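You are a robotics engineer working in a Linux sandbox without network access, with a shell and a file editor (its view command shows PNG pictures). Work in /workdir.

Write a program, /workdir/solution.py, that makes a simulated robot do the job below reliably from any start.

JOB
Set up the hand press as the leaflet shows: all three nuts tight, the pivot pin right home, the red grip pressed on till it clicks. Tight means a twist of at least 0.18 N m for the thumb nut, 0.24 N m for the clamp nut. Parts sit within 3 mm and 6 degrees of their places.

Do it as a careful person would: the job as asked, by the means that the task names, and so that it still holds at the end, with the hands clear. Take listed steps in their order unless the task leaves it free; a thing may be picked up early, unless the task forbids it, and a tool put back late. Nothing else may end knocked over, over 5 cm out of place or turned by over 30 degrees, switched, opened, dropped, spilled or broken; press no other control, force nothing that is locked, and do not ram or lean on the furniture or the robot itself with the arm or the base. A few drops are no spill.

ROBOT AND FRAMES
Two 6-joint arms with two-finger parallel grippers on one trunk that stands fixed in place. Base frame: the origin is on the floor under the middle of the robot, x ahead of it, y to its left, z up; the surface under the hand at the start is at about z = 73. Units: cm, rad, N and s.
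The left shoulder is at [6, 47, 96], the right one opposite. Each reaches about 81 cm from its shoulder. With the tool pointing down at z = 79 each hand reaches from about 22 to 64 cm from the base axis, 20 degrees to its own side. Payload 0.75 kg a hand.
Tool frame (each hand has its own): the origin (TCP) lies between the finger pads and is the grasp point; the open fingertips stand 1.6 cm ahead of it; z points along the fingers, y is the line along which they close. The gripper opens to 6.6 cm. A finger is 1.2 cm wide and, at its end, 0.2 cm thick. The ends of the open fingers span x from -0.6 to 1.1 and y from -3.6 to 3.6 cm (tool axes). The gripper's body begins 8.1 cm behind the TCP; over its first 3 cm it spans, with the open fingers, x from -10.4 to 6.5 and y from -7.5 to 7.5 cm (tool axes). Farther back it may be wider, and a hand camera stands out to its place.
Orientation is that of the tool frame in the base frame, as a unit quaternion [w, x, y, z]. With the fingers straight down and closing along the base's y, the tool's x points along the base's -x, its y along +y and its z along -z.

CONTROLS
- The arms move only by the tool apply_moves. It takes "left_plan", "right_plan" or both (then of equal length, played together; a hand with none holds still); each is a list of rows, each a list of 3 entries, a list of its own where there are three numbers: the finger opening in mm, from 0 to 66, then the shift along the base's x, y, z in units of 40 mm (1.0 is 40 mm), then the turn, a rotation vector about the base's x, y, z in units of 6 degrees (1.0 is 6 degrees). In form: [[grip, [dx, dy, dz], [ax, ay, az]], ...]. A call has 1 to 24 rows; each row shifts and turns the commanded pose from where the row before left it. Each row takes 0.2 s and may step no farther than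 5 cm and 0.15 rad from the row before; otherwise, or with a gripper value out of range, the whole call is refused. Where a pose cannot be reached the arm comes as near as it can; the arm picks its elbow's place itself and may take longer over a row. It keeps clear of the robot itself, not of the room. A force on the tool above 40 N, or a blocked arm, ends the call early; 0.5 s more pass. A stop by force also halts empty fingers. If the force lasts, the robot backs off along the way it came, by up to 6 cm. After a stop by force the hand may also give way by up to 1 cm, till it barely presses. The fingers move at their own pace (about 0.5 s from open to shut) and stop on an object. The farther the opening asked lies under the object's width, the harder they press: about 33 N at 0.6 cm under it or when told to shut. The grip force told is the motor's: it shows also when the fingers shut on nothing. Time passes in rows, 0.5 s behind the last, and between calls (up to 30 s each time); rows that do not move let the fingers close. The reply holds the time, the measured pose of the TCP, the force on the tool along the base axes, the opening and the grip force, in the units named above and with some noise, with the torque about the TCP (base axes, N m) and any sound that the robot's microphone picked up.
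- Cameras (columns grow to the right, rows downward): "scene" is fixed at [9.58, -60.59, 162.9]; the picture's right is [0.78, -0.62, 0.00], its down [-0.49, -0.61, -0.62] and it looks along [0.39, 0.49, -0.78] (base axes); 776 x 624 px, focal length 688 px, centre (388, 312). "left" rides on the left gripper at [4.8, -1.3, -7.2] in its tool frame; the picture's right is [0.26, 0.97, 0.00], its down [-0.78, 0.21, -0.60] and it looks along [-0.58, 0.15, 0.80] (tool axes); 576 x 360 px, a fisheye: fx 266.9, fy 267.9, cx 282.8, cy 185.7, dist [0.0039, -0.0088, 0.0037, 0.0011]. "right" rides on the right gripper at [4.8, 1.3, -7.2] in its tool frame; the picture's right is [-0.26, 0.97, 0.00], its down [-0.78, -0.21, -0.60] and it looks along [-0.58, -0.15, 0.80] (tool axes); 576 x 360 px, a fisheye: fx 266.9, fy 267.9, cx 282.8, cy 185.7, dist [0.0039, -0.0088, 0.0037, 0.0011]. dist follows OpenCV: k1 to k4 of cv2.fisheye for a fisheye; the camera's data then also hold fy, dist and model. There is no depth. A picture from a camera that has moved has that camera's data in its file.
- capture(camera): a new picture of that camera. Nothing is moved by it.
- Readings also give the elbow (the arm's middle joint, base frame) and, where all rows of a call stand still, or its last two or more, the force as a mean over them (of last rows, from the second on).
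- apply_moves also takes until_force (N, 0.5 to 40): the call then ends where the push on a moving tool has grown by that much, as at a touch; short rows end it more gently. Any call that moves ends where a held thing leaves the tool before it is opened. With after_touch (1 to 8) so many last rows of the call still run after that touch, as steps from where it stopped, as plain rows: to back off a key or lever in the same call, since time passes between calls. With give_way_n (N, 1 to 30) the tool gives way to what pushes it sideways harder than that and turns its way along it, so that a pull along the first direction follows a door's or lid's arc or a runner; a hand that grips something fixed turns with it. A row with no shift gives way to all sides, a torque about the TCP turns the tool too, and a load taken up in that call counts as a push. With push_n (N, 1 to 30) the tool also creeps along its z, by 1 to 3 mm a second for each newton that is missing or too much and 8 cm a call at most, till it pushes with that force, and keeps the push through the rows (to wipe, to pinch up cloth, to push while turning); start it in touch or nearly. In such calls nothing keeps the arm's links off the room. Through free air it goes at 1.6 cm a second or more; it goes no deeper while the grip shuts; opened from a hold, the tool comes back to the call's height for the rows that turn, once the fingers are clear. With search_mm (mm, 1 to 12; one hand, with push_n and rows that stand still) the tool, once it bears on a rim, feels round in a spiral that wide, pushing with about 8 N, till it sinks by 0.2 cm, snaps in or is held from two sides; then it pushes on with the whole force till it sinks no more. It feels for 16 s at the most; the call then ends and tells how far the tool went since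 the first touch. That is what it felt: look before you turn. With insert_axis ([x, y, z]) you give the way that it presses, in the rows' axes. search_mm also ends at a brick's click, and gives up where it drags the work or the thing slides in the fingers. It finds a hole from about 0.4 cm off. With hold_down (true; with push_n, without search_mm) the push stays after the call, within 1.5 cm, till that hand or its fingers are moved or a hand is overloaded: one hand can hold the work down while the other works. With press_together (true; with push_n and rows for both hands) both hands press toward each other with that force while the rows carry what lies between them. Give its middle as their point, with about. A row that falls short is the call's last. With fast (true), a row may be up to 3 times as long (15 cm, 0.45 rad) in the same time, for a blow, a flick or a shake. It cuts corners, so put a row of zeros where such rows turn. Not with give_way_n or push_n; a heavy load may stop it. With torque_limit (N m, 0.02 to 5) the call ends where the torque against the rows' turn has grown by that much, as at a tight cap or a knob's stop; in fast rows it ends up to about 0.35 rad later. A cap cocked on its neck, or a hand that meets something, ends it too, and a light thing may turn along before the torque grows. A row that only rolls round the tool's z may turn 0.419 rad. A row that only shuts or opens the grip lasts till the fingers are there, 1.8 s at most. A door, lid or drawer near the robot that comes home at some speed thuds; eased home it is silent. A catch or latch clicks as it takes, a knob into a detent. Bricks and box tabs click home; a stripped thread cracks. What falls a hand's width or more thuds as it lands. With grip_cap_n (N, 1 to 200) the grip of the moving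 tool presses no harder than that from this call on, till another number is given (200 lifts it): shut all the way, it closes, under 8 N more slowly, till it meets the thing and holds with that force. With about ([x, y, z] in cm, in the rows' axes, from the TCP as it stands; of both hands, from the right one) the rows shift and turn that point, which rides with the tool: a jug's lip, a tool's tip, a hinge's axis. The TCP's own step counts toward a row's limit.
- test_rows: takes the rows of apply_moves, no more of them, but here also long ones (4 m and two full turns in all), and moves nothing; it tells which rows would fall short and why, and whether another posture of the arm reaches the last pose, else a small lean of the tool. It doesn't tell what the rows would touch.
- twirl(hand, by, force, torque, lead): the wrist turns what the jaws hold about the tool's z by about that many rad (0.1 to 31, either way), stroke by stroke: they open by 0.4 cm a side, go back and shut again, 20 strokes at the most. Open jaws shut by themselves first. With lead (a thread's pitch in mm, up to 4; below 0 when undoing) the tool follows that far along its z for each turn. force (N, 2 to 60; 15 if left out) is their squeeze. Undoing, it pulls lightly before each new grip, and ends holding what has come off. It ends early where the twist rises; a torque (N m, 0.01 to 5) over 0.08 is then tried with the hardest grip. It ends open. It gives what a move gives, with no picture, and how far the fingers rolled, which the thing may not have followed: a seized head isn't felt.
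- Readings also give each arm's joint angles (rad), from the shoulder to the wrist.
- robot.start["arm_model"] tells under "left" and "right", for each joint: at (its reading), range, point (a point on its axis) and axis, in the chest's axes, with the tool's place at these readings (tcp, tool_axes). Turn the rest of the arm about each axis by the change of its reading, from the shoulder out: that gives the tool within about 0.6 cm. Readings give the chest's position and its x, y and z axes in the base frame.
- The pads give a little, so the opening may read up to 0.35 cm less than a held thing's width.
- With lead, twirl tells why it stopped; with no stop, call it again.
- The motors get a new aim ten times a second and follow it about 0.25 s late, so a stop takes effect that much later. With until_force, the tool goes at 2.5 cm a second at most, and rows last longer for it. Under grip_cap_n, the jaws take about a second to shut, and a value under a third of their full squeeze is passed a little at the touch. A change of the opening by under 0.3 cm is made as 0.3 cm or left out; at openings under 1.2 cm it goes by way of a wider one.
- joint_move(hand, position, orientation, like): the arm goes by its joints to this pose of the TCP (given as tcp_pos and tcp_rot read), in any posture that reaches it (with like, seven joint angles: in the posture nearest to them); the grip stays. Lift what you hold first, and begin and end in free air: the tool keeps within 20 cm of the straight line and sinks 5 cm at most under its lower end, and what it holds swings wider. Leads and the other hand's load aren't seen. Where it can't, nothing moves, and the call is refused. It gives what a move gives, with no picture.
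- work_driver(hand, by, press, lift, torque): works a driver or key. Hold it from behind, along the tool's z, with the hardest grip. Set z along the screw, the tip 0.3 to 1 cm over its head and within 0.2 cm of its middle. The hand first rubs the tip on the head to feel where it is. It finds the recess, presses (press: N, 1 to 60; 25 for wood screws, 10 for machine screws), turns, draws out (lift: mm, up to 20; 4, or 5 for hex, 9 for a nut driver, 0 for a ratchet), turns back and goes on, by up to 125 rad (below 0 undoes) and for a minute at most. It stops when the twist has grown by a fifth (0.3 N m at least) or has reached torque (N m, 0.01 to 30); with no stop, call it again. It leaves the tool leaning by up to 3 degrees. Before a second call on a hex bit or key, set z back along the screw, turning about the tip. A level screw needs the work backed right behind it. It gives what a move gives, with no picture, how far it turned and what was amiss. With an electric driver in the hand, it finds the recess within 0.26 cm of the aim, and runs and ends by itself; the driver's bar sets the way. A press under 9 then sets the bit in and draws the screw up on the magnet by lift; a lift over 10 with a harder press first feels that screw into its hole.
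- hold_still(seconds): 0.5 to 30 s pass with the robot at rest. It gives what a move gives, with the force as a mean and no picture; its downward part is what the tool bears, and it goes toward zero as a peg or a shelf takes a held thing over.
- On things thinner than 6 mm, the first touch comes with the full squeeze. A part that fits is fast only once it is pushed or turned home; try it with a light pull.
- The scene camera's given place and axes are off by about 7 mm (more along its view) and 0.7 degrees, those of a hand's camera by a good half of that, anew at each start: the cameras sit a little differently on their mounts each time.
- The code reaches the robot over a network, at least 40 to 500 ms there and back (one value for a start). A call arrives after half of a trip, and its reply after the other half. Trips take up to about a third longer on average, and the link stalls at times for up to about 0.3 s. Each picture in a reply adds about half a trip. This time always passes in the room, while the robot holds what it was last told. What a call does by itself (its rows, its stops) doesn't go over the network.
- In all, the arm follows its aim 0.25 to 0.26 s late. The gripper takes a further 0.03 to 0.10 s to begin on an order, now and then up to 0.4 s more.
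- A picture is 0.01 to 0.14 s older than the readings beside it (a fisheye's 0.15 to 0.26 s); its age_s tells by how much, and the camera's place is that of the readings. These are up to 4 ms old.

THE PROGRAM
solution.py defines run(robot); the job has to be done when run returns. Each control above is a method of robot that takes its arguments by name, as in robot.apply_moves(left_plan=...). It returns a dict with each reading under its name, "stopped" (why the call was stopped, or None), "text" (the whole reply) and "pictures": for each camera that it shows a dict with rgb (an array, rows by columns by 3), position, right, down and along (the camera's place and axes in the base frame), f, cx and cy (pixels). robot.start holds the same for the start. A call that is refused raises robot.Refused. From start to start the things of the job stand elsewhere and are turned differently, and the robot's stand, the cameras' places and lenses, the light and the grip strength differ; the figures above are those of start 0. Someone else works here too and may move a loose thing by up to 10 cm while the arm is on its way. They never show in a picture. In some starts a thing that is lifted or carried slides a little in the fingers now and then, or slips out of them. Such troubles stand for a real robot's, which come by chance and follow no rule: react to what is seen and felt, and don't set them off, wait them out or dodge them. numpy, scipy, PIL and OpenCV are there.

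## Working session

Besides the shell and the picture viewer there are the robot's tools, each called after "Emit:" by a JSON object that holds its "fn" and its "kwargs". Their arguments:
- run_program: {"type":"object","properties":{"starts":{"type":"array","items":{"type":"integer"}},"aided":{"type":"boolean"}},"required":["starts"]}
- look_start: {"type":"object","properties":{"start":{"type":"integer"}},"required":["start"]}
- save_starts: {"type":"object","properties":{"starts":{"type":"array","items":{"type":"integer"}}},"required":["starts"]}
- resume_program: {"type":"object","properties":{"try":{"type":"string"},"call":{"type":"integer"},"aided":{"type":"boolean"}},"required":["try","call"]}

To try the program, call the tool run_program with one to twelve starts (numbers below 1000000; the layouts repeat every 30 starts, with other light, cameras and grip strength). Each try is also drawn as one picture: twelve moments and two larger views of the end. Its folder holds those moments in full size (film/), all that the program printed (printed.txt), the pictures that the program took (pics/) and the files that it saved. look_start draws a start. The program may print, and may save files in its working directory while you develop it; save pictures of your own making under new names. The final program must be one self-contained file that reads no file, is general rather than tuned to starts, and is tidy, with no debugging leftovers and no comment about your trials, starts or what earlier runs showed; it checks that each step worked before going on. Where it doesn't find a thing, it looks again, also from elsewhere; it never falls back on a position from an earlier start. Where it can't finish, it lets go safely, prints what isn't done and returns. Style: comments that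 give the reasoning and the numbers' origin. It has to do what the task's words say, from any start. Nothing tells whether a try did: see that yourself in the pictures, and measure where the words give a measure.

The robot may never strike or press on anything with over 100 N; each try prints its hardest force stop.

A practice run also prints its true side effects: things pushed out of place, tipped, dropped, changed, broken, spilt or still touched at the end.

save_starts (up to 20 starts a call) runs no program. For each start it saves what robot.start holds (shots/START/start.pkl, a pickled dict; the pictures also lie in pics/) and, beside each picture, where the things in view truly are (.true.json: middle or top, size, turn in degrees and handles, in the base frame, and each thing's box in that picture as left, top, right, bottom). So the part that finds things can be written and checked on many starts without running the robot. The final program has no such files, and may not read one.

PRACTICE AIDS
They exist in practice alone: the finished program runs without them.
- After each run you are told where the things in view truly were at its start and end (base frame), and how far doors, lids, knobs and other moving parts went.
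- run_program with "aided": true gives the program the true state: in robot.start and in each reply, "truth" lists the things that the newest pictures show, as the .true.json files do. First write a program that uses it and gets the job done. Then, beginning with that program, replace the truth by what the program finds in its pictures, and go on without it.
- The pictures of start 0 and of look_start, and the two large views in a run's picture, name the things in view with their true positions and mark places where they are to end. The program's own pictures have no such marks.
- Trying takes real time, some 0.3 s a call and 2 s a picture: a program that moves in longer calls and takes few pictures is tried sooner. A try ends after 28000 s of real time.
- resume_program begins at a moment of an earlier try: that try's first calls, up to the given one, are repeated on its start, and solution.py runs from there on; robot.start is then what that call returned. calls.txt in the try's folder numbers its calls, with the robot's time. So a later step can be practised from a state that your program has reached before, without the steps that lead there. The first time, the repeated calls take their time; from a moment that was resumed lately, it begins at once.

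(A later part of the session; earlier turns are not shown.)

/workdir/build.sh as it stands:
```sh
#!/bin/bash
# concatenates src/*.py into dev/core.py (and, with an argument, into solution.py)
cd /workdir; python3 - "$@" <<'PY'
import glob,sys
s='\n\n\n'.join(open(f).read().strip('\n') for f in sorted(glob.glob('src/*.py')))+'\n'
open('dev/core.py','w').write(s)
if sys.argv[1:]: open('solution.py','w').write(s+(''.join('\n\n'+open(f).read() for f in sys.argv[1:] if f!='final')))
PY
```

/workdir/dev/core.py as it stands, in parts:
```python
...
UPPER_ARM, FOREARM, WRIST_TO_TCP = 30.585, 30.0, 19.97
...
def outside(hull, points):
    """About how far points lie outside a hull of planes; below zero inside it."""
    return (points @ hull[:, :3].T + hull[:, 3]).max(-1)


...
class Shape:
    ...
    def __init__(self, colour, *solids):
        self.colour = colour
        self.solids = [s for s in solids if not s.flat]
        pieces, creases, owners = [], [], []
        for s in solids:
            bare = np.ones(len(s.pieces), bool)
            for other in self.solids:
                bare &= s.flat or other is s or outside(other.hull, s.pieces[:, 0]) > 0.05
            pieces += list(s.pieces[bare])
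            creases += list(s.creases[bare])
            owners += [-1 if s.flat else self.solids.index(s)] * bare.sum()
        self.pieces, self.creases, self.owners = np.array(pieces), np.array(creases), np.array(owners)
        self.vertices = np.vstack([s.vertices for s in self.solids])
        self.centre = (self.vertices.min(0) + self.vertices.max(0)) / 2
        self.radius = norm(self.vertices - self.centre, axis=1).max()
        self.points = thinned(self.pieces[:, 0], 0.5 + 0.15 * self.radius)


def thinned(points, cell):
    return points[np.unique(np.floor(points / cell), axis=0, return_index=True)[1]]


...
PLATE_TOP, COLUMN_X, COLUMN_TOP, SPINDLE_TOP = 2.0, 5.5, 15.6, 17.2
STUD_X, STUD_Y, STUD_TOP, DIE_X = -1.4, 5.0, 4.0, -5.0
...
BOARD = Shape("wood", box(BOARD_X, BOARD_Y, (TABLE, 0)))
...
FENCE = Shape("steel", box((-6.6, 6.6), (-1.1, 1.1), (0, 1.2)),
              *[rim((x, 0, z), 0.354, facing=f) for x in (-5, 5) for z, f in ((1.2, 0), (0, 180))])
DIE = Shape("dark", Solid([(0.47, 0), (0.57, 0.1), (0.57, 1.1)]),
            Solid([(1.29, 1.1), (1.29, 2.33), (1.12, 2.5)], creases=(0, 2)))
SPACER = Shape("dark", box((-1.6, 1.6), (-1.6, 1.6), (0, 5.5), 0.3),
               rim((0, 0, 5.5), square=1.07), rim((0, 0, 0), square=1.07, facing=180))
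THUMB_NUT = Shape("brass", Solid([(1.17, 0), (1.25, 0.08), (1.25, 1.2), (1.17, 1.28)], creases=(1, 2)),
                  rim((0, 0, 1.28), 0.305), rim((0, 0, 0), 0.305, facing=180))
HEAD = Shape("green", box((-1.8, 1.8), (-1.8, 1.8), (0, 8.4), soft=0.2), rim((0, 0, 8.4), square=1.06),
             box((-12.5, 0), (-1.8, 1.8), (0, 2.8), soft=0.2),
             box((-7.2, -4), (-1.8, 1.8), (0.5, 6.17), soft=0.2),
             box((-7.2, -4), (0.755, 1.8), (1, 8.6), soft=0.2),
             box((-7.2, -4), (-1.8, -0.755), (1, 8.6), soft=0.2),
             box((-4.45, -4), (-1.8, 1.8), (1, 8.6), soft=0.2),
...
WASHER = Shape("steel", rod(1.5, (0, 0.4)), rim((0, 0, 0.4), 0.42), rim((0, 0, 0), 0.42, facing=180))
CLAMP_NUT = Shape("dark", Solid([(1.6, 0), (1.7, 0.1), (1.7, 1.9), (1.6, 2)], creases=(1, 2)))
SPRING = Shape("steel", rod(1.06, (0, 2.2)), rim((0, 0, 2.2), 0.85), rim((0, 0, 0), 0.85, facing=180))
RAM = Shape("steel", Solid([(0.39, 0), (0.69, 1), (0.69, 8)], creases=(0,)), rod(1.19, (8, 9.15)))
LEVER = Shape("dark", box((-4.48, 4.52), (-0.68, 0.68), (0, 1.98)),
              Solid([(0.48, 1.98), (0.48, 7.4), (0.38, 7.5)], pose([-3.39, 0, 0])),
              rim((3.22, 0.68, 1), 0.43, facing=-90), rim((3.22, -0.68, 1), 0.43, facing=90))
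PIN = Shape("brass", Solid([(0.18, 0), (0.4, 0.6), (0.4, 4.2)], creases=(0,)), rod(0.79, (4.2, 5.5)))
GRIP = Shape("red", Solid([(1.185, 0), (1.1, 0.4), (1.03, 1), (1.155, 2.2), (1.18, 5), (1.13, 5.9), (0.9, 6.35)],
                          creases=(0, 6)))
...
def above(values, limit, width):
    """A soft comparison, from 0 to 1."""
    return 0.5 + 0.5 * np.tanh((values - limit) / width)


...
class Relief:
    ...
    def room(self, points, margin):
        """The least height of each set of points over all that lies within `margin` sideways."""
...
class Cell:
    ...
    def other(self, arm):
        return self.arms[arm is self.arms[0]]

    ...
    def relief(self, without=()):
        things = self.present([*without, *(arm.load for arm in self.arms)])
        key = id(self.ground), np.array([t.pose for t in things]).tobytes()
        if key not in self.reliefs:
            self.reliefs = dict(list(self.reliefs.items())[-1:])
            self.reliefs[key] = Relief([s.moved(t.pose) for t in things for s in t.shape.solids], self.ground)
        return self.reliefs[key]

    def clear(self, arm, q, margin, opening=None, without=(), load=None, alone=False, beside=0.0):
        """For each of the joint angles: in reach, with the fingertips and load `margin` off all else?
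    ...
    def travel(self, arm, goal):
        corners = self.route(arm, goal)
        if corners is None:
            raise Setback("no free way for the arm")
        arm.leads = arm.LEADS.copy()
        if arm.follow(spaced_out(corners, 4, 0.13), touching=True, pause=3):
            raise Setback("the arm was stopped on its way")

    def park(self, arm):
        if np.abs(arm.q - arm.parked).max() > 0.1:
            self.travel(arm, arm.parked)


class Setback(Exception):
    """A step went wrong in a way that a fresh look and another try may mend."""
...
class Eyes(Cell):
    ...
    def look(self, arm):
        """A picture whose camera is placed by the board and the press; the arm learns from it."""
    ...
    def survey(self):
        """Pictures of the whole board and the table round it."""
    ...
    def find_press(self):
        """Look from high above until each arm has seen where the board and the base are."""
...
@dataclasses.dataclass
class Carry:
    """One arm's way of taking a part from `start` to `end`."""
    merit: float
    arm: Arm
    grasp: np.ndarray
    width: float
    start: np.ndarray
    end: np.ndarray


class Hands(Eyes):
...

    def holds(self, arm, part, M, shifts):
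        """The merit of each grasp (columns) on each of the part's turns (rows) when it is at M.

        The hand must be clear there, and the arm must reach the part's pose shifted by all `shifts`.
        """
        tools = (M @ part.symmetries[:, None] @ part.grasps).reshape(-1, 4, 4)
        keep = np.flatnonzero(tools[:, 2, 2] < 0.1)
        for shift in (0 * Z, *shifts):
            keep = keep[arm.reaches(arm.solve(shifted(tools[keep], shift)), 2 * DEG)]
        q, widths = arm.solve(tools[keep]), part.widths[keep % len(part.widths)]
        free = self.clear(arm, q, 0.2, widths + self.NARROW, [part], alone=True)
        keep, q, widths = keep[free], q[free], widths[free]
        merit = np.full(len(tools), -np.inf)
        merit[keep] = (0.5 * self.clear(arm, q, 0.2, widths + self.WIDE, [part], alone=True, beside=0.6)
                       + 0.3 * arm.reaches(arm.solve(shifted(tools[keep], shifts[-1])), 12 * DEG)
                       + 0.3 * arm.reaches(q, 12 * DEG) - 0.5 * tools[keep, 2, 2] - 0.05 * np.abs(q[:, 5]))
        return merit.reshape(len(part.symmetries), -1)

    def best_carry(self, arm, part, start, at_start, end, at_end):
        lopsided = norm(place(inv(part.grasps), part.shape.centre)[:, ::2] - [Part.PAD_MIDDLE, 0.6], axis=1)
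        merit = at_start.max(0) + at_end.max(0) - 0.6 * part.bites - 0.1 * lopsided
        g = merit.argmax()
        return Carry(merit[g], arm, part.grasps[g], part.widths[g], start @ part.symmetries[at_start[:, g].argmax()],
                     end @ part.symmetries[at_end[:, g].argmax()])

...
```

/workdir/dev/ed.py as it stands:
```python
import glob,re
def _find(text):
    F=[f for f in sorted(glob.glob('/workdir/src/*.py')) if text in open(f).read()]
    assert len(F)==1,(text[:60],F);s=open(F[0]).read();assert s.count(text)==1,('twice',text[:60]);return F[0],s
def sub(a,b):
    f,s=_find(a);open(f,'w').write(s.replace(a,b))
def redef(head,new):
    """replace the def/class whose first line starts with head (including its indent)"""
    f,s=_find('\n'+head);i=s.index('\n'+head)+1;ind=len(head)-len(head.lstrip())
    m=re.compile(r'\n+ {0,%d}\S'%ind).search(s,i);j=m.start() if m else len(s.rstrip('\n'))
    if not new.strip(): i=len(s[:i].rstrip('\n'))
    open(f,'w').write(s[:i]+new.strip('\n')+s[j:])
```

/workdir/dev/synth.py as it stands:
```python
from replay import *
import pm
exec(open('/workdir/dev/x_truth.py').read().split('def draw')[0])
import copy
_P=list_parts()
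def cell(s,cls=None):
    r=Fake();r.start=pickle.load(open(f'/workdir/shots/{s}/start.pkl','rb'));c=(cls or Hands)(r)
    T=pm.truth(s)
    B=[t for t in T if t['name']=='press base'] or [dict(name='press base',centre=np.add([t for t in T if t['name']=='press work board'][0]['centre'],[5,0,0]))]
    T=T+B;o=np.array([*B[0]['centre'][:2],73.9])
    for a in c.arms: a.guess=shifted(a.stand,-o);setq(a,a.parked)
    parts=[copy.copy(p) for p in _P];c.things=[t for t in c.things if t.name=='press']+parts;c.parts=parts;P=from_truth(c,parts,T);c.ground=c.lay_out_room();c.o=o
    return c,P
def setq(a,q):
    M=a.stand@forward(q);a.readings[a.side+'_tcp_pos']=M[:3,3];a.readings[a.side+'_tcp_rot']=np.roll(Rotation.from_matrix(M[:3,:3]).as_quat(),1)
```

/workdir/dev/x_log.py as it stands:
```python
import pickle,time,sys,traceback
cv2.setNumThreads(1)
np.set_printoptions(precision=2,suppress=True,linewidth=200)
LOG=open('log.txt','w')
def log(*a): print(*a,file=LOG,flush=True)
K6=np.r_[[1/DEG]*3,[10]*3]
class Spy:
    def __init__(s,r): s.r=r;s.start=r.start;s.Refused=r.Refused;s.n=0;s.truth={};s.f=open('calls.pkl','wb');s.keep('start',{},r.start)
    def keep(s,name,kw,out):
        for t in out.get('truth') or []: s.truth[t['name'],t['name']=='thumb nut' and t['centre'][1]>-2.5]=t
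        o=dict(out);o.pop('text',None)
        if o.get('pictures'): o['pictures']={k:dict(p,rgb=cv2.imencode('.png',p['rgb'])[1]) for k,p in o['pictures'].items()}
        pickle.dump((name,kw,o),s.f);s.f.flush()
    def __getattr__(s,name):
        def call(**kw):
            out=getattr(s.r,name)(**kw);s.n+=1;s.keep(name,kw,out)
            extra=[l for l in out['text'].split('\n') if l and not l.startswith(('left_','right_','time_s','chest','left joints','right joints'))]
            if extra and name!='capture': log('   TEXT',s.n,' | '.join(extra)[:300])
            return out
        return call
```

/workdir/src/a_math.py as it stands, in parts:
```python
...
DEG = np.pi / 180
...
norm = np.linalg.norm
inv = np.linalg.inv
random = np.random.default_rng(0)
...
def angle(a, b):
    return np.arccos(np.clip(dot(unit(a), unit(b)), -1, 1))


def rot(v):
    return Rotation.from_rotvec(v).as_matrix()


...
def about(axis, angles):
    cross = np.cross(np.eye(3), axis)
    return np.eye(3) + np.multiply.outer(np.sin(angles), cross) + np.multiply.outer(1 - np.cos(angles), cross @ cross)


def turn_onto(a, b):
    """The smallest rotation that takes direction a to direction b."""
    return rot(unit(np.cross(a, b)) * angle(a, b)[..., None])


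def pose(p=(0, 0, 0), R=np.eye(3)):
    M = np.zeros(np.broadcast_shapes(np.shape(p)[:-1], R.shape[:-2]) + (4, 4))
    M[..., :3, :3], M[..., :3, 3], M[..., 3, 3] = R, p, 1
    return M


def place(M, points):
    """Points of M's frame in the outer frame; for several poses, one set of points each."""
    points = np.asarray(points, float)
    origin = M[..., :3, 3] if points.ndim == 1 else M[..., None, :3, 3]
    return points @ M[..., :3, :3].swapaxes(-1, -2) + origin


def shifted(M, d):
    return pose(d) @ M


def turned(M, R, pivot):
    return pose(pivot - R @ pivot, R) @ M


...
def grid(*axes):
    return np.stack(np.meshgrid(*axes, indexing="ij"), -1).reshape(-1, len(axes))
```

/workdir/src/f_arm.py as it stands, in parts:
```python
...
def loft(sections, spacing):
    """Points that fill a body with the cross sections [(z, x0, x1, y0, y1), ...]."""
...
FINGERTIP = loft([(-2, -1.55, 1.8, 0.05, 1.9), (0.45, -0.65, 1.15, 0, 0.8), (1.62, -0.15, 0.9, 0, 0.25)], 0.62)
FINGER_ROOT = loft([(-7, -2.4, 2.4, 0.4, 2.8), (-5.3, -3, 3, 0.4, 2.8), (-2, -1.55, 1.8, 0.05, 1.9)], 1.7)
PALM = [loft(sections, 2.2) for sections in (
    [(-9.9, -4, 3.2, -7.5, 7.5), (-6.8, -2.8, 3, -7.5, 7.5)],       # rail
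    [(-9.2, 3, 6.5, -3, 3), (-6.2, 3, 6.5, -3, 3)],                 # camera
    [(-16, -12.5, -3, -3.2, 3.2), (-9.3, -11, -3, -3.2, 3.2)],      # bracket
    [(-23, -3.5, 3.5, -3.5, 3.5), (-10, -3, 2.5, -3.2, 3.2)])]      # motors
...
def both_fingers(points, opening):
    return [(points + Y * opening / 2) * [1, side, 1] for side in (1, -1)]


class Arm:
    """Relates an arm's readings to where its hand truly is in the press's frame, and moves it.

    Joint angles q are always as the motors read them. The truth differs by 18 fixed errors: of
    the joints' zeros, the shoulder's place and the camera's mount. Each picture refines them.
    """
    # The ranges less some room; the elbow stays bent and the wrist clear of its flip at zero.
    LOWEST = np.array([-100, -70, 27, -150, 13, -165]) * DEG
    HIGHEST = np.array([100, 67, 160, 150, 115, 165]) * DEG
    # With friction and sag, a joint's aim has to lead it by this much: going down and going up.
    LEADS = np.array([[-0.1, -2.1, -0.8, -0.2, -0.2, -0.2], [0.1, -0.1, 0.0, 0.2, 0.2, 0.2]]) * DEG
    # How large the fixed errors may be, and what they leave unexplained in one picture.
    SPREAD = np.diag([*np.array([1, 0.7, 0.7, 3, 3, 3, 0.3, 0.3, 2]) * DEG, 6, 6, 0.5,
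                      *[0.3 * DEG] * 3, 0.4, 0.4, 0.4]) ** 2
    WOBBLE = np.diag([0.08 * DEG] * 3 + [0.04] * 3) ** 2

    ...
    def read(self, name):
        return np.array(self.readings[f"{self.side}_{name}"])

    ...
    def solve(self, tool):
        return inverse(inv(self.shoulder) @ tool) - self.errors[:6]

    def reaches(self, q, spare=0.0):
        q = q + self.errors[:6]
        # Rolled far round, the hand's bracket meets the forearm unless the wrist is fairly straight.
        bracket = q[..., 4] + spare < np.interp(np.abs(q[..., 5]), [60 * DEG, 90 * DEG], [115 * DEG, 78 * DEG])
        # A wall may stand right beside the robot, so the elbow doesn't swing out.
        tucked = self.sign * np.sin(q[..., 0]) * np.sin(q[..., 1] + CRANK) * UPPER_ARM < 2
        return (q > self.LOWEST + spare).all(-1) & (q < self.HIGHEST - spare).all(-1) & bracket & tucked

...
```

View /workdir/tmp/a.jpg

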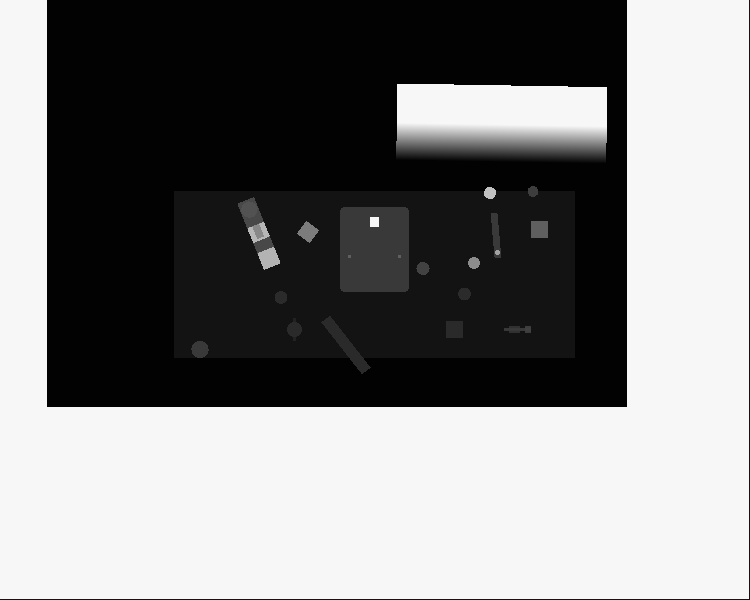

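```bash
cd /workdir && cat > src/i_part.py <<'E'
# ---------------------------------------------------------------- the job's parts

class Part(Thing):
    """A loose part: where it belongs, which turns leave it the same, and how it can be held.

    It goes into its place along `way`, and meets the press `entry` before it is home.
    A pinch is (point, closing direction, width); the hand may be tilted about that direction.
    """
    PAD_MIDDLE = 0.35               # the tool's x at the middle of a pad
    BITES = (0.2, 0.7, 1.1)         # the tool's z at the pinch; the fingers end at 1.62

    def __init__(self, name, shape, goal, entry, pinches, turns=36, flips=False, way=-Z):
        super().__init__(name, shape)
        self.goal, self.entry, self.way, self.round = goal, entry, way, turns > 4
        self.symmetries = pose(R=about(Z, np.arange(turns) * 2 * np.pi / turns))
        if flips:
            over = turned(np.eye(4), about(X, np.pi), shape.centre)
            self.symmetries = np.concatenate([self.symmetries, self.symmetries @ over])
        grasps = []
        for (point, closing, width), bite in itertools.product(pinches, self.BITES):
            downward = np.transpose([np.cross(closing, -Z), closing, -Z])
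            tilted = about(closing, np.arange(-180, 180, 6) * DEG) @ downward
            tools = pose(point, tilted) @ pose([-self.PAD_MIDDLE, 0, -bite])
            hand = np.vstack(both_fingers(np.vstack([FINGERTIP, FINGER_ROOT]), width + 0.9) + PALM[:3])
            grasps += [(tool, width, self.firmness_of(tool, width))
                       for tool in tools[shape.distance(place(tools, hand)).min(1) > 0.25]]
        self.grasps, self.widths, self.firmness = map(np.array, zip(*grasps))

    def firmness_of(self, tool, width):
        """From 0 to 1: the wider the patch that a pad touches, the less the part can swivel."""
        patch = PAD[self.shape.distance(place(tool, PAD + Y * (width / 2 - 0.08))) < 0]
        return np.tanh(norm(patch - patch.mean(0), axis=1).mean() / 0.5) if len(patch) else 0.0

    def short_of(self, M, gap):
        return shifted(M, -gap * self.way)


def list_parts():
    """The parts in the leaflet's order. Each height is the sum of what lies beneath."""
    def on_column(z):
        return pose([COLUMN_X, 0, z])

    def across(width, *heights):
        return [((0, 0, z), Y, width) for z in heights]

    def either_way(*pinches):
        return [(point, sign * closing, width) for point, closing, width in pinches for sign in (1, -1)]

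    return [
        Part("fence", FENCE, pose([STUD_X, 0, PLATE_TOP], about(Z, np.pi / 2)), 2.0,
             [((x, 0, z), Y, 2.2) for x in (0, -2.5, 2.5) for z in (0.8, 1.0)], turns=2, flips=True),
        Part("die", DIE, pose([DIE_X, 0, 0.9]), 1.1, across(2.58, 1.9, 2.1)),
        Part("spacer", SPACER, on_column(PLATE_TOP), 13.6, across(3.2, 2.75, 4.3), turns=4, flips=True),
        *[Part(f"{side} thumb nut", THUMB_NUT, pose([STUD_X, y, 3.2]), 0.8, across(2.45, 0.8, 0.9, 1.0))
          for side, y in (("left", STUD_Y), ("right", -STUD_Y))],
        Part("head", HEAD, on_column(7.5), 8.1,
             either_way(((-4.9, 0, 5.6), Y, 3.6), ((-5.6, 1, 5), X, 3.2), ((-5.6, -1, 5), X, 3.2),
                        ((0, 1, 7.6), X, 3.6), ((0, -1, 7.6), X, 3.6)), turns=1),
        Part("washer", WASHER, on_column(15.9), 1.3, across(3.0, 0.2), flips=True),
        Part("clamp nut", CLAMP_NUT, on_column(16.3), 0.9, across(3.4, 1.0, 1.25)),
        Part("spring", SPRING, pose([DIE_X, 0, 10.3]), 0.5, across(2.12, 1.3, 1.55), flips=True),
        Part("ram", RAM, pose([DIE_X, 0, 4.5]), 8.0, across(2.38, 8.4, 8.7)),
        Part("lever", LEVER, pose([-3.52, 0, 13.7]), 2.4, either_way(((-0.5, 0, 1.15), Y, 1.36)), turns=1),
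        Part("pivot pin", PIN, pose([-0.3, 2.4, 14.7], about(X, np.pi / 2)), 4.2, across(1.58, 4.9, 5.2), way=Y),
        Part("red grip", GRIP, pose([-6.91, 0, 16.4]), 4.8, across(2.33, 3.2, 4.6))]
E
./py - <<'E'
from ed import *
sub('''        self.points = thinned(self.pieces[:, 0], 0.5 + 0.15 * self.radius)
''','''        self.points = thinned(self.pieces[:, 0], 0.5 + 0.15 * self.radius)

    def distance(self, points):
        return np.min([outside(s.hull, points) for s in self.solids], axis=0)
''')
sub('''FINGER_ROOT = loft(''','''PAD = np.unique(loft([(-1, -1.15, 1.5, 0, 0), (1.62, -0.15, 0.9, 0, 0)], 0.15), axis=0)
FINGER_ROOT = loft(''')
E
./build.sh; cat > dev/feas.py <<'E'
from synth import *
for s in map(int,sys.argv[1:]):
    c,P=cell(s);print('start',s,c.o)
    for p in c.parts:
        top=p.entry+1.2+1.6*(p.name in('spacer','head'));goal=p.short_of(p.goal,.6*(p.name=='washer'));out=''
        for a in c.arms:
            B=c.holds(a,p,goal,[-p.way*top]);out+=' | %s goal %4d'%(a.side,np.isfinite(B).sum())
            if p.pose is None: continue
            A=c.holds(a,p,p.pose,[4*Z]);k=c.best_carry(a,p,p.pose,A,goal,B)
            out+=' pick %4d merit %5.2f tilt %3.0f'%(np.isfinite(A).sum(),k.merit,angle((k.end@k.grasp)[:3,2],-Z)/DEG)
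        print('  %-16s'%p.name,out);p.pose=p.goal
E
./py - <<'E'
from ed import *
sub("- 0.6 * part.bites - 0.1 * lopsided","+ 2 * part.firmness - 0.1 * lopsided")
E
./build.sh; ./py feas.py 0 3 10
```

```text
start 0 [50.5 -7.5 73.9]
  fence             | left goal    0 pick   63 merit  -inf tilt 180 | right goal   11 pick   43 merit  -inf tilt 180
  die               | left goal   43 pick    0 merit  -inf tilt 180 | right goal  192 pick 1022 merit  4.31 tilt   6
  spacer            | left goal    0 pick    2 merit  -inf tilt 180 | right goal   85 pick    0 merit  -inf tilt 180
  left thumb nut    | left goal  270 pick  274 merit  4.15 tilt  30 | right goal  130 pick   27 merit  3.64 tilt  42
  right thumb nut   | left goal    0 pick    0 merit  -inf tilt 180 | right goal  866 pick  573 merit  4.43 tilt   6
  head              | left goal   30 pick  186 merit  -inf tilt 180 | right goal  135 pick    0 merit  -inf tilt 180
  washer            | left goal    0 pick  426 merit  -inf tilt 180 | right goal  306 pick   58 merit  4.03 tilt  30
  clamp nut         | left goal  191 pick  948 merit  3.60 tilt  54 | right goal  942 pick    0 merit  -inf tilt 180
  spring            | left goal  155 pick    0 merit  -inf tilt 180 | right goal  279 pick  471 merit  4.50 tilt   6
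  ram               | left goal  615 pick    0 merit  -inf tilt 180 | right goal 1176 pick 1634 merit  4.16 tilt  12
  lever             | left goal   19 pick    0 merit  -inf tilt 180 | right goal   70 pick    7 merit  4.56 tilt   6
  pivot pin         | left goal    0 pick    0 merit  -inf tilt  90 | right goal  298 pick  364 merit  3.50 tilt  18
  red grip          | left goal 1052 pick    0 merit  -inf tilt 180 | right goal 1933 pick 2601 merit  5.00 tilt   6
start 3 [55.5 -2.5 73.9]
  fence             | left goal    0 pick   57 merit  -inf tilt 180 | right goal   18 pick   32 merit  3.29 tilt  24
  die               | left goal   56 pick    0 merit  -inf tilt 180 | right goal   93 pick 2176 merit  4.12 tilt  24
  spacer            | left goal    0 pick   38 merit  -inf tilt 180 | right goal    0 pick    0 merit  -inf tilt 180
  left thumb nut    | left goal  420 pick  424 merit  4.18 tilt  30 | right goal   53 pick    0 merit  -inf tilt 180
  right thumb nut   | left goal    9 pick    1 merit  2.81 tilt  48 | right goal  586 pick  643 merit  4.27 tilt  24
  head              | left goal   24 pick  140 merit  3.78 tilt  66 | right goal   71 pick    0 merit  -inf tilt 180
  washer            | left goal    0 pick  476 merit  -inf tilt 180 | right goal   40 pick   14 merit  3.21 tilt  48
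  clamp nut         | left goal  171 pick 1180 merit  3.66 tilt  48 | right goal  352 pick    0 merit  -inf tilt 180
  spring            | left goal  175 pick    0 merit  -inf tilt 180 | right goal  211 pick  263 merit  4.37 tilt  24
  ram               | left goal  687 pick    0 merit  -inf tilt 180 | right goal  884 pick 2661 merit  4.06 tilt  24
  lever             | left goal   39 pick    0 merit  -inf tilt 180 | right goal   54 pick   13 merit  3.86 tilt  30
  pivot pin         | left goal    0 pick    0 merit  -inf tilt  90 | right goal  294 pick  421 merit  3.48 tilt  27
  red grip          | left goal 1090 pick    0 merit  -inf tilt 180 | right goal 1383 pick 2724 merit  4.89 tilt  24
start 10 [50.5  2.5 73.9]
  fence             | left goal    7 pick   46 merit  3.59 tilt  18 | right goal   19 pick    0 merit  -inf tilt 180
  die               | left goal  127 pick  365 merit  4.10 tilt  36 | right goal   78 pick 2131 merit  4.11 tilt  30
  spacer            | left goal   40 pick  300 merit  4.11 tilt  54 | right goal    0 pick    0 merit  -inf tilt 180
  left thumb nut    | left goal  989 pick  615 merit  4.35 tilt  12 | right goal   32 pick    0 merit  -inf tilt 180
  right thumb nut   | left goal   67 pick   18 merit  3.62 tilt  30 | right goal  731 pick  644 merit  4.29 tilt  24
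  head              | left goal  126 pick   31 merit  4.05 tilt  54 | right goal   88 pick    0 merit  -inf tilt 180
  washer            | left goal  210 pick  432 merit  3.92 tilt  36 | right goal   88 pick    0 merit  -inf tilt 180
  clamp nut         | left goal  685 pick  821 merit  4.47 tilt  36 | right goal  429 pick    0 merit  -inf tilt 180
  spring            | left goal  243 | right goal  201
  ram               | left goal  977 pick    0 merit  -inf tilt 180 | right goal  797 pick 2868 merit  3.99 tilt  24
  lever             | left goal   62 pick    0 merit  -inf tilt 180 | right goal   48 pick   13 merit  -inf tilt 180
  pivot pin         | left goal    0 pick    0 merit  -inf tilt  90 | right goal  387 pick  350 merit  3.49 tilt  27
  red grip          | left goal 1613 pick    0 merit  -inf tilt 180 | right goal 1361 pick 2885 merit  4.88 tilt  24
```

```bash
cd /workdir && ./py - <<'E'
from ed import *
redef('class Part(Thing)','''
class Part(Thing):
    """A loose part: where it belongs, which turns leave it the same, and how it can lie and be held.

    It goes into its place along `way`, meets the press `entry` before it is home, and may slide
    the last `slide` by itself. A pinch is (point, closing direction, width); the hand may be
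    tilted about that direction. `tips` are the turns, in degrees, by which it can fall over.
    """
    PAD_MIDDLE = 0.35               # the tool's x at the middle of a pad
    BITES = (0.2, 0.7, 1.1)         # the tool's z at the pinch; the fingers end at 1.62

    def __init__(self, name, shape, goal, entry, pinches, turns=36, flips=False, tips=(), way=-Z, slide=0.0):
        super().__init__(name, shape)
        self.goal, self.entry, self.way, self.slide, self.round = goal, entry, way, slide, turns > 4
        self.symmetries = pose(R=about(Z, np.arange(turns) * 2 * np.pi / turns))
        if flips:
            over = turned(np.eye(4), about(X, np.pi), shape.centre)
            self.symmetries = np.concatenate([self.symmetries, self.symmetries @ over])
        self.rests = [pose([*-(R @ shape.centre)[:2], -(shape.vertices @ R[2]).min()], R)
                      for R in rot(np.array([0 * Z, *tips]) * DEG)]
        grasps = []
        for (point, closing, width), bite in itertools.product(pinches, self.BITES):
            downward = np.transpose([np.cross(closing, -Z), closing, -Z])
            tilted = about(closing, np.arange(-180, 180, 6) * DEG) @ downward
            tools = pose(point, tilted) @ pose([-self.PAD_MIDDLE, 0, -bite])
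            hand = np.vstack(both_fingers(np.vstack([FINGERTIP, FINGER_ROOT]), width + 0.9) + PALM[:3])
            off_middle = norm((point - shape.centre)[:2])
            grasps += [(tool, width, 2 * self.firmness(tool, width) - 0.1 * off_middle)
                       for tool in tools[shape.distance(place(tools, hand)).min(1) > 0.25]]
        self.grasps, self.widths, self.merits = map(np.array, zip(*grasps))

    def firmness(self, tool, width):
        """From 0 to 1: the wider the patch that a pad touches, the less the part can swivel."""
        patch = PAD[self.shape.distance(place(tool, PAD + Y * (width / 2 - 0.08))) < 0]
        return np.tanh(norm(patch - patch.mean(0), axis=1).mean() / 0.5) if len(patch) else 0.0

    def short_of(self, M, gap):
        return shifted(M, np.multiply.outer(gap, -self.way))

    @property
    def standoff(self):
        """How far from home it is quite free of the press; the spindle stands over the column."""
        return self.entry + 1.0 + (SPINDLE_TOP - COLUMN_TOP) * (self.shape in (SPACER, HEAD))
''')
import re
p='/workdir/src/i_part.py';s=open(p).read()
s=s.replace('turns=2, flips=True)','turns=2, flips=True, tips=[90 * X])').replace('across(2.58, 1.9, 2.1))','across(2.58, 1.9, 2.1), tips=[90 * Y, 180 * Y])')
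s=s.replace('across(3.2, 2.75, 4.3), turns=4, flips=True)','across(3.2, 2.75, 4.3, 4.9),\n             turns=4, flips=True, tips=[90 * Y], slide=1.0)')
s=s.replace('across(2.45, 0.8, 0.9, 1.0))','across(2.45, 0.8, 0.9, 1.0),\n               flips=True, tips=[90 * Y])').replace('across(3.0, 0.2), flips=True)','across(3.0, 0.2), flips=True, slide=0.8)')
s=s.replace('across(2.12, 1.3, 1.55), flips=True)','across(2.12, 1.3, 1.55), flips=True, tips=[90 * Y])').replace('across(2.38, 8.4, 8.7))','across(2.38, 8.4, 8.7), tips=[86 * Y])')
s=s.replace('Y, 1.36)), turns=1)','Y, 1.36)),\n             turns=1, tips=[90 * X, -90 * X])').replace('5.2), way=Y)','5.2),\n             tips=[84 * Y], way=Y)').replace('across(2.33, 3.2, 4.6))','across(2.33, 3.2, 4.6), tips=[90 * Y])').replace('across(3.4, 1.0, 1.25))','across(3.4, 1.0, 1.25), tips=[90 * Y])')
open(p,'w').write(s)
sub('LOWEST = np.array([-100, -70, 27,','LOWEST = np.array([-100, -70, 24,')
redef('    def best_carry(','')
redef('    def holds(','''
    def holds(self, arm, part, poses, grasps, shift):
        """The merit of each of the grasps (columns) at each pose (rows), and the best of the part's turns.

        The hand must be clear there, and the arm must also reach the pose moved by `shift`.
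        All poses have the same side up, so the first tells which grasps come from above.
        """
        in_part = part.symmetries[:, None] @ part.grasps[grasps]
        rising = poses[0, 2, :3] @ in_part[..., :3, :3]
        from_above = (rising[..., 2] < 0.1) & (np.abs(rising[..., 1]) < np.abs(rising[..., 1]).min() + 0.15)
        merit = np.full((len(poses), *from_above.shape), -np.inf, np.float32)
        at = np.argwhere(np.broadcast_to(from_above & (np.abs(rising[..., 1]) < 0.5), merit.shape))
        for batch in np.array_split(at, len(at) // 4000 + 1) if len(at) else []:
            tools = poses[batch[:, 0]] @ in_part[batch[:, 1], batch[:, 2]]
            q, away, widths = arm.solve(tools), arm.solve(shifted(tools, shift)), part.widths[grasps][batch[:, 2]]
            good = arm.reaches(q, 2 * DEG) & arm.reaches(away, 2 * DEG)
            good[good] = self.clear(arm, q[good], 0.2, widths[good] + self.NARROW, [part], alone=True)
            roomy = self.clear(arm, q[good], 0.2, widths[good] + self.WIDE, [part], alone=True, beside=0.6)
            easy = sum(0.15 * arm.reaches(end[good], spare * DEG) for end in (q, away) for spare in (6, 14))
            merit[tuple(batch[good].T)] = 0.5 * roomy + easy - 0.5 * tools[good, 2, 2] - 0.05 * np.abs(q[good, 5])
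        return merit.max(1), merit.argmax(1)

    def free_spots(self, part, rest):
        """Poses in which the part could wait on the board, well clear of all else."""
        yaws = [0] if part.round and rest[2, 2] > 0.99 else np.arange(0, 360, 15) * DEG
        spots = grid(np.arange(-18, 9, 2), np.arange(-34, 35, 2), yaws)
        poses = pose(spots * [1, 1, 0], about(Z, spots[:, 2])) @ rest
        points = place(poses, part.shape.points) * [1, 1, 0]
        inside = outside(BOARD.solids[0].hull[:12], points).max(1) < -1
        return random.permutation(poses[inside & (self.relief([part]).room(points, 2.0) > -0.1)])[:len(yaws) * 30]

    def plan(self, part):
        """The next carry: to the part's place if an arm can do that, else to where a new grip is taken."""
        def rate(poses, shift, worth=None):
            """Merits and turns by pose, arm and grasp; with `worth` only for grasps that have any."""
            merit = np.full((len(poses), 2, len(part.grasps)), -np.inf)
            turn = np.zeros(merit.shape, int)
            for a, arm in enumerate(self.arms):
                grasps = np.arange(len(part.grasps)) if worth is None else np.flatnonzero(worth[a] > -np.inf)
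                if len(grasps) and len(poses):
                    merit[:, a, grasps], turn[:, a, grasps] = self.holds(arm, part, poses, grasps, shift)
            return merit + (part.merits if worth is None else worth), turn

        def best(poses, merit, turn, final):
            i, a, g = np.unravel_index(merit.argmax(), merit.shape)
            return Carry(self.arms[a], part.grasps[g], part.widths[g], part.pose @ part.symmetries[first_turn[a, g]],
                         poses[i] @ part.symmetries[turn[i, a, g]], final)

        (first,), (first_turn,) = rate(part.pose[None], 3 * Z)
        last, turn = rate(part.short_of(part.goal, [part.slide]), (part.slide - part.standoff) * part.way)
        if (first + last).max() > -np.inf:
            return best([part.goal], first + last - part.merits, turn, True)
        spots, onward = [self.free_spots(part, rest) for rest in part.rests], last[0]
        for _ in range(2):
            useful = []
            for poses in spots:
                worth = rate(poses, 3 * Z, onward)[0].max((1, 2))
                poses, worth = poses[worth > -np.inf], worth[worth > -np.inf]
                merit, turn = rate(poses, 3 * Z, first)
                if np.isfinite(merit).any():
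                    return best(poses, merit + worth[:, None, None], turn, False)
                useful.append(rate(poses[:12], 3 * Z)[0])
            onward = np.concatenate(useful).max(0, initial=-np.inf)
        raise Setback(f"no hand can get at the {part.name}")
''')
redef('class Carry','''
class Carry:
    """One arm's way of taking a part from `start` to `end`, which may be its final place."""
    arm: Arm
    grasp: np.ndarray
    width: float
    start: np.ndarray
    end: np.ndarray
    final: bool
''')
E
./build.sh; cat > dev/feas.py <<'E'
from synth import *
for s in map(int,sys.argv[1:]):
    c,P=cell(s);out='%2d %s'%(s,c.o[:2]);t=time.process_time()
    for p in c.parts:
        out+=' |'+p.name.split()[-1][:4]
        try:
          for i in range(4):
            if p.pose is None: break
            k=c.plan(p);out+=' %s%.0f'%(k.arm.side[0].upper(),angle((k.end@k.grasp)[:3,2],-Z)/DEG);p.pose=k.end
            if k.final: break
        except Setback: out+=' XXX'
        p.pose=p.goal
    print(out,'%.1fs'%(time.process_time()-t),flush=True)
E
./py feas.py $(seq 0 29)
```

```text
 0 [50.5 -7.5] |fenc R0 R36 |die R6 |spac L18 R36 |nut L36 |nut R6 |head L6 R24 |wash R30 |nut L48 |spri R18 |ram R6 |leve R6 |pin R18 |grip R6 9.5s
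 1 [50.5  2.5] |fenc XXX |die L18 |spac L60 |nut L12 |nut R24 |head L54 |wash L30 |nut L30 |spri R18 |ram R24 |leve R42 |pin R36 |grip R24 6.9s
 2 [45.5 -7.5] |fenc R36 |die R6 |spac R60 |nut L24 |nut R6 |head L60 |wash R12 |nut L42 |spri R0 |ram R6 |leve R0 |pin R24 |grip R0 2.5s
 3 [55.5 -2.5] |fenc R24 |die R30 |spac XXX |nut L36 |nut R24 |head L60 |wash L48 |nut L48 |spri R30 |ram R24 |leve R30 |pin R30 |grip R24 2.2s
 4 [50.5  2.5] |fenc R24 |die R36 |spac L48 |nut L12 |nut R24 |head L30 |wash L30 |nut L30 |spri R18 |ram R24 |leve R0 L18 |pin R36 |grip R24 3.0s
 5 [50.5  2.5] |fenc L18 |die R36 |spac L48 |nut L12 |nut R24 |head L6 L36 |wash L30 |nut XXX |spri XXX |ram R24 |leve R42 |pin R36 |grip R24 35.6s
 6 [55.5 -2.5] |fenc XXX |die R30 |spac XXX |nut L36 |nut R36 |head L54 |wash L48 |nut L48 |spri R24 |ram R24 |leve R6 R36 |pin R30 |grip R24 2.6s
 7 [45.5 -2.5] |fenc XXX |die L24 |spac L48 |nut L12 |nut R6 |head L42 |wash L30 |nut L30 |spri R6 |ram R6 |leve R6 |pin R24 |grip R6 7.1s
 8 [50.5 -7.5] |fenc R36 |die R24 |spac XXX |nut L36 |nut R6 |head L6 R24 |wash R30 |nut L48 |spri XXX |ram R12 |leve R6 |pin R18 |grip R6 59.9s
 9 [50.5  2.5] |fenc L42 |die L36 |spac XXX |nut L12 |nut R24 |head L12 L36 |wash L30 |nut L30 |spri XXX |ram R24 |leve XXX |pin R36 |grip R24 67.1s
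10 [50.5  2.5] |fenc L18 |die R36 |spac L60 |nut L12 |nut R24 |head L48 |wash L30 |nut L30 |spri |ram R24 |leve R0 L18 |pin R36 |grip R24 2.9s
11 [50.5  2.5] |fenc L42 |die R36 |spac L48 |nut L12 |nut R24 |head L36 |wash L30 |nut L30 |spri R36 |ram R24 |leve R0 L18 |pin R36 |grip R24 3.1s
12 [55.5  2.5] |fenc L36 |die L30 |spac XXX |nut L24 |nut R30 |head L48 |wash L42 |nut L42 |spri R36 |ram R36 |leve R42 |pin R42 |grip R36 2.1s
13 [50.5  2.5] |fenc R42 |die L18 |spac XXX |nut L12 |nut R24 |head L48 |wash L30 |nut L30 |spri R30 |ram R24 |leve R0 L18 |pin R36 |grip R24 50.4s
14 [50.5  2.5] |fenc L24 |die L18 |spac L48 |nut L12 |nut R24 |head L54 |wash L30 |nut L30 |spri R18 |ram R24 |leve R0 L18 |pin R36 |grip R24 3.0s
15 [45.5  2.5] |fenc R36 |die R24 |spac L36 |nut L6 |nut R12 |head L24 |wash L24 |nut L24 |spri XXX |ram R18 |leve R48 |pin R30 |grip R18 14.4s
16 [55.5 -2.5] |fenc XXX |die R30 |spac XXX |nut L36 |nut R24 |head L54 |wash L48 |nut L48 |spri R24 |ram R24 |leve R24 |pin R30 |grip R24 2.2s
17 [50.5  2.5] |fenc L42 |die L18 |spac L54 |nut L12 |nut R24 |head L36 |wash L30 |nut L30 |spri R30 |ram R24 |leve R0 L18 |pin R36 |grip R24 3.2s
18 [50.5  2.5] |fenc R42 |die L24 |spac L12 L48 |nut L12 |nut R24 |head L54 |wash L30 |nut L30 |spri R36 |ram R24 |leve R42 |pin R36 |grip R24 5.0s
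19 [50.5  2.5] |fenc R30 |die R36 |spac L54 |nut L12 |nut R24 |head L36 |wash L30 |nut L30 |spri L30 |ram R30 |leve R0 L18 |pin R36 |grip R24 3.0s
20 [50.5 -2.5] |fenc R24 |die R18 |spac R0 R48 |nut L24 |nut R12 |head L48 |wash L42 |nut L42 |spri R18 |ram R18 |leve R18 |pin R18 |grip R18 10.2s
21 [50.5 -2.5] |fenc R18 |die R18 |spac R48 |nut L24 |nut R12 |head L6 R36 |wash L42 |nut L36 |spri R18 |ram R18 |leve R0 R18 |pin R18 |grip R18 9.1s
22 [55.5 -2.5] |fenc R0 R42 |die R30 |spac XXX |nut L36 |nut R24 |head L60 |wash L48 |nut L48 |spri |ram R24 |leve R6 R36 |pin R30 |grip R24 3.3s
23 [45.5 -2.5] |fenc XXX |die R6 |spac L60 |nut L12 |nut R6 |head L48 |wash L30 |nut L30 |spri R24 |ram R6 |leve R6 |pin R24 |grip R6 6.3s
24 [50.5  2.5] |fenc R30 |die R36 |spac XXX |nut L12 |nut R24 |head L48 |wash L30 |nut L30 |spri XXX |ram R24 |leve R0 L18 |pin R36 |grip R24 57.3s
25 [50.5  2.5] |fenc R36 |die R36 |spac XXX |nut L12 |nut R24 |head L48 |wash L30 |nut L30 |spri |ram R24 |leve R0 L18 |pin R36 |grip R24 49.9s
26 [55.5  2.5] |fenc L36 |die L30 |spac XXX |nut L24 |nut R36 |head L54 |wash L42 |nut L42 |spri L18 |ram R36 |leve R48 |pin R42 |grip R36 2.1s
27 [50.5 -7.5] |fenc R36 |die R6 |spac L36 R36 |nut R24 |nut R6 |head L6 R24 |wash R30 |nut R30 |spri R6 |ram R6 |leve R6 |pin R18 |grip R6 10.0s
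28 [50.5  2.5] |fenc L36 |die R36 |spac XXX |nut L12 |nut R24 |head L48 |wash L30 |nut L30 |spri R18 |ram R24 |leve R0 L18 |pin R36 |grip R24 46.5s
29 [50.5 -7.5] |fenc R0 R42 |die R18 |spac R48 |nut R24 |nut R6 |head L54 |wash R30 |nut L48 |spri R18 |ram R6 |leve R6 |pin R18 |grip R6 4.0s
```

```bash
cd /workdir && cat > dev/why.py <<'E'
from synth import *
def why(c,p,M,shift):
    rel=c.relief([p])
    for a in c.arms:
        T=(M@p.symmetries[:,None]@p.grasps).reshape(-1,4,4);W=np.tile(p.widths,len(p.symmetries));k=(T[:,2,2]<.1)&(abs(T[:,2,1])<.3);T,W=T[k],W[k]
        r=np.maximum(*[norm(place(inv(a.shoulder)@shifted(T,s),[0,0,-WRIST_TO_TCP]),axis=1) for s in (0*Z,shift)])
        k=a.reaches(a.solve(T),2*DEG)&a.reaches(a.solve(shifted(T,shift)),2*DEG)
        if not k.any(): print('    ',a.side,'min wrist %.1f'%r.min());continue
        T,W=T[k],W[k]
        R=np.array([[rel.room(place(t,pts),m)-m for pts,m in [(np.vstack(both_fingers(FINGERTIP,w+1.1)),.2),(np.vstack(both_fingers(FINGER_ROOT,w+1.1)),.6)]+[(b,1.) for b in PALM]] for t,w in zip(T,W)])
        i=R.min(1).argmax();print('    ',a.side,len(T),'tip root rail cam bracket motor',R[i],'tilt %.0f'%(angle(T[i,:3,2],-Z)/DEG),a.solve(T[i])/DEG)
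if __name__=='__main__':
  for arg in sys.argv[1:]:
    s,n=arg.split(':');c,P=cell(int(s))
    for p in c.parts:
        if p.name.startswith(n): break
        p.pose=p.goal
    print(arg,c.o,p.pose[:3,3],np.arctan2(p.pose[1,0],p.pose[0,0])/DEG);why(c,p,p.pose,3*Z)
E
./py why.py 1:fence 6:fence 7:fence 16:fence 23:fence 5:clamp 5:spring 8:spring 9:spring 15:spring 24:spring 9:lever 3:spacer 8:spacer 9:spacer 25:spacer 12:spacer 26:spacer 22:spacer 6:spacer 16:spacer 13:spacer 24:spacer 28:spacer
```

```text
1:fence [50.5  2.5 73.9] [-23.6  12.5  -0.9] 85.0
     left 1264 tip root rail cam bracket motor [-0.82  0.16  2.05  5.95 -2.38  4.04] tilt 48 [ -31.29   34.14  137.1  -108.54   44.65  -11.21]
     right 377 tip root rail cam bracket motor [-0.44  2.   -6.21  4.14 10.03  8.99] tilt 18 [ 69.32  61.19  50.51   6.16  51.09 -18.83]
6:fence [55.5 -2.5 73.9] [-18.9   6.3   0. ] 78.0
     left 1088 tip root rail cam bracket motor [ 0.28  3.5   7.9   7.3   9.2  11.1 ] tilt 0 [ -54.41   49.56   70.34    0.     60.1  -132.41]
     right 787 tip root rail cam bracket motor [ 0.28  3.5   7.9   7.3   9.2  11.1 ] tilt 0 [ 58.23  59.97  49.28   0.    70.76 -19.77]
7:fence [45.5 -2.5 73.9] [-22.4 -17.6  -0.9] -80.0
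     left 35 tip root rail cam bracket motor [-10.58 -10.54  -7.38  -9.65  -2.22  -4.36] tilt 30 [-74.74  61.89  52.65  -4.51  35.65   8.23]
     right 1335 tip root rail cam bracket motor [-0.78 -6.16 -6.96  6.85  2.41  6.33] tilt 24 [ 39.42  20.91 142.78  79.63  21.11  42.79]
16:fence [55.5 -2.5 73.9] [-20.  -12.6   0. ] 36.0
     left min wrist 67.6
     right 390 tip root rail cam bracket motor [0.28 2.3  6.7  7.3  9.12 9.9 ] tilt 0 [47.15 35.62 98.66  0.   45.72 11.15]
23:fence [45.5 -2.5 73.9] [-21.  -28.5   0. ] -103.0
     left min wrist 62.5
     right 715 tip root rail cam bracket motor [ 0.28  1.95 -4.1   7.3  -1.6   9.15] tilt 0 [ 43.63  15.63 139.94   0.    24.43 146.63]
5:clamp [50.5  2.5 73.9] [-22.6  15.1  -1.2] -134.0
     left 3771 tip root rail cam bracket motor [-0.07  2.55  6.95  7.25  8.65  9.35] tilt 0 [-52.91  28.53 116.19   0.    35.28 -48.91]
     right 253 tip root rail cam bracket motor [-0.86  0.84  3.59  6.51  0.79  6.06] tilt 36 [ 65.93  64.92  49.78  29.4   36.85 130.63]
5:spring [50.5  2.5 73.9] [  8.3 -10.1   0. ] -73.0
     left min wrist 57.7
     right 1259 tip root rail cam bracket motor [-0.15  0.87 -2.31  5.47 -2.1  -0.64] tilt 24 [  39.58   64.29   45.    -11.95   48.98 -151.29]
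8:spring [50.5 -7.5 73.9] [13.9 13.9 -0.9] 178.0
     left 3 tip root rail cam bracket motor [ 0.16  0.71  2.6   6.5  -1.83  4.59] tilt 48 [-38.43  64.98  54.8   42.84  18.01 127.43]
     right min wrist 61.0
9:spring [50.5  2.5 73.9] [ 10.4 -11.6   0. ] 174.0
     left min wrist 60.1
     right 996 tip root rail cam bracket motor [ 0.6   1.12 -0.62 -0.14  9.77  5.36] tilt 42 [ 43.73  64.16  50.2  -45.68  45.53  76.91]
15:spring [45.5  2.5 73.9] [13.7 -1.5 -1.3] 90.0
     left 16 tip root rail cam bracket motor [ -0.45 -15.79 -14.99  -3.43  -7.83   2.04] tilt 54 [-35.05  64.82  58.68 -75.95  20.59  90.33]
     right min wrist 53.9
24:spring [50.5  2.5 73.9] [  5.2 -28.6   0. ] 111.0
     left min wrist 69.7
     right 5751 tip root rail cam bracket motor [ 0.7   0.35  0.88 -0.3   0.58  2.57] tilt 18 [ 29.96  49.25  72.28 -21.26  56.79 -89.56]
9:lever [50.5  2.5 73.9] [  2.8 -24.3   0. ] 4.999999999999992
     left min wrist 76.7
     right 90 tip root rail cam bracket motor [ 0.34 -0.71  2.08  1.49  8.79 10.31] tilt 12 [26.4  61.02 47.93  4.39 82.27 20.38]
3:spacer [55.5 -2.5 73.9] [10.7 21.1  0. ] -161.0
     left 151 tip root rail cam bracket motor [ 3.99  5.69  8.44 11.36  4.36 10.91] tilt 36 [-34.    63.04  43.72  34.91  55.11 111.21]
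     right min wrist 72.7
8:spacer [50.5 -7.5 73.9] [14.4  3.4 -0.9] -161.0
     left min wrist 62.5
     right 3 tip root rail cam bracket motor [  3.56   2.07 -11.68   7.43 -10.82  -8.9 ] tilt 54 [  41.2    64.99   51.3   -57.43   21.27 -110.94]
9:spacer [50.5  2.5 73.9] [11.6  1.5  0. ] 9.0
     left min wrist 58.8
     right min wrist 61.0
25:spacer [50.5  2.5 73.9] [14.8 18.6 -0.9] 68.0
     left 64 tip root rail cam bracket motor [ 4.04  5.9   6.39 -0.56 14.83  8.31] tilt 18 [-23.76  62.09  40.87   0.63  59.05  -2.  ]
     right min wrist 72.4
12:spacer [55.5  2.5 73.9] [  2.5 -13.4   0. ] -96.0
     left min wrist 65.2
     right 644 tip root rail cam bracket motor [ 4.    2.75  3.69  2.43 14.53  6.82] tilt 24 [ 28.61  60.96  42.86  21.92  63.74 -63.03]
26:spacer [55.5  2.5 73.9] [11.1 21.3  0. ] 131.0
     left 371 tip root rail cam bracket motor [ 4.05 -0.38  2.04 11.66  3.74  5.02] tilt 18 [ -17.82   63.11   37.5   -10.23   64.22 -145.59]
     right min wrist 74.0
22:spacer [55.5 -2.5 73.9] [ 2.7 12.4  0. ] -78.0
     left 569 tip root rail cam bracket motor [ 4.02  4.38  5.84 11.65  7.6  10.68] tilt 24 [-41.84  61.7   41.94  21.56  63.35 118.61]
     right min wrist 62.9
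6:spacer [55.5 -2.5 73.9] [13.2 15.4 -0.9] -133.0
     left 80 tip root rail cam bracket motor [ 3.05  4.73  7.1  -2.98 12.97  2.91] tilt 42 [-25.13  64.7   44.05 -22.37  32.66  32.58]
     right min wrist 67.6
16:spacer [55.5 -2.5 73.9] [14.2 15.5 -0.9] -148.0
     left min wrist 56.9
     right min wrist 68.8
13:spacer [50.5  2.5 73.9] [16.7 11.5 -0.9] -8.0
     left 157 tip root rail cam bracket motor [ 3.96  5.96 -0.57  5.29 14.28 10.72] tilt 36 [-32.47  64.11  42.52  21.37  41.91 -36.45]
     right min wrist 72.4
24:spacer [50.5  2.5 73.9] [17.6  9.2 -0.9] -173.0
     left min wrist 57.8
     right min wrist 71.3
28:spacer [50.5  2.5 73.9] [17.2 12.6 -0.9] -72.0
     left min wrist 58.1
     right min wrist 71.2
```

```bash
cd /workdir && cat > dev/x_hand.py <<'E'
def run(robot):
    c=Hands(Spy(robot));c.find_press();V=c.survey();out=[]
    for a in c.arms:
        b=c.other(a)
        c.park(b)
        T=pose([-12,a.sign*14,24],about(Y,np.pi));q=a.solve(T);q[5]=0;c.travel(a,q)
        mid=place(a.tool(),[0,0,-7])
        best=None
        for az in np.arange(-40,41,10):
          for el in (0,5,10,20):
            d=about(Z,(-a.sign*90+az)*DEG)@about(Y,-el*DEG)@X
            for roll in np.arange(0,360,10):
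                C=pose(mid+d*27,turn_onto(Z,-d)@about(Z,roll*DEG)@about(X,-.2));qq=b.solve(C@inv(b.mount))
                if best is None and c.clear(b,qq[None],2.)[0]: best=qq
        c.travel(b,best)
        for j in (0,45,90,135,-45,-90,-135):
            q[5]=j*DEG;q[4]=min(q[4],70*DEG)
            try: c.travel(a,q.copy())
            except Setback: continue
            v=c.look(b);out.append((a.side,v.rgb,b.lens,inv(a.tool())@v.pose,a.width,v.support))
        c.park(b);c.park(a)
    pickle.dump([(s,r,l.__dict__,p,w,u) for s,r,l,p,w,u in out],open('hand.pkl','wb'))
E
./build.sh dev/x_log.py dev/x_truth.py dev/x_hand.py
```

```text
(no output)
```

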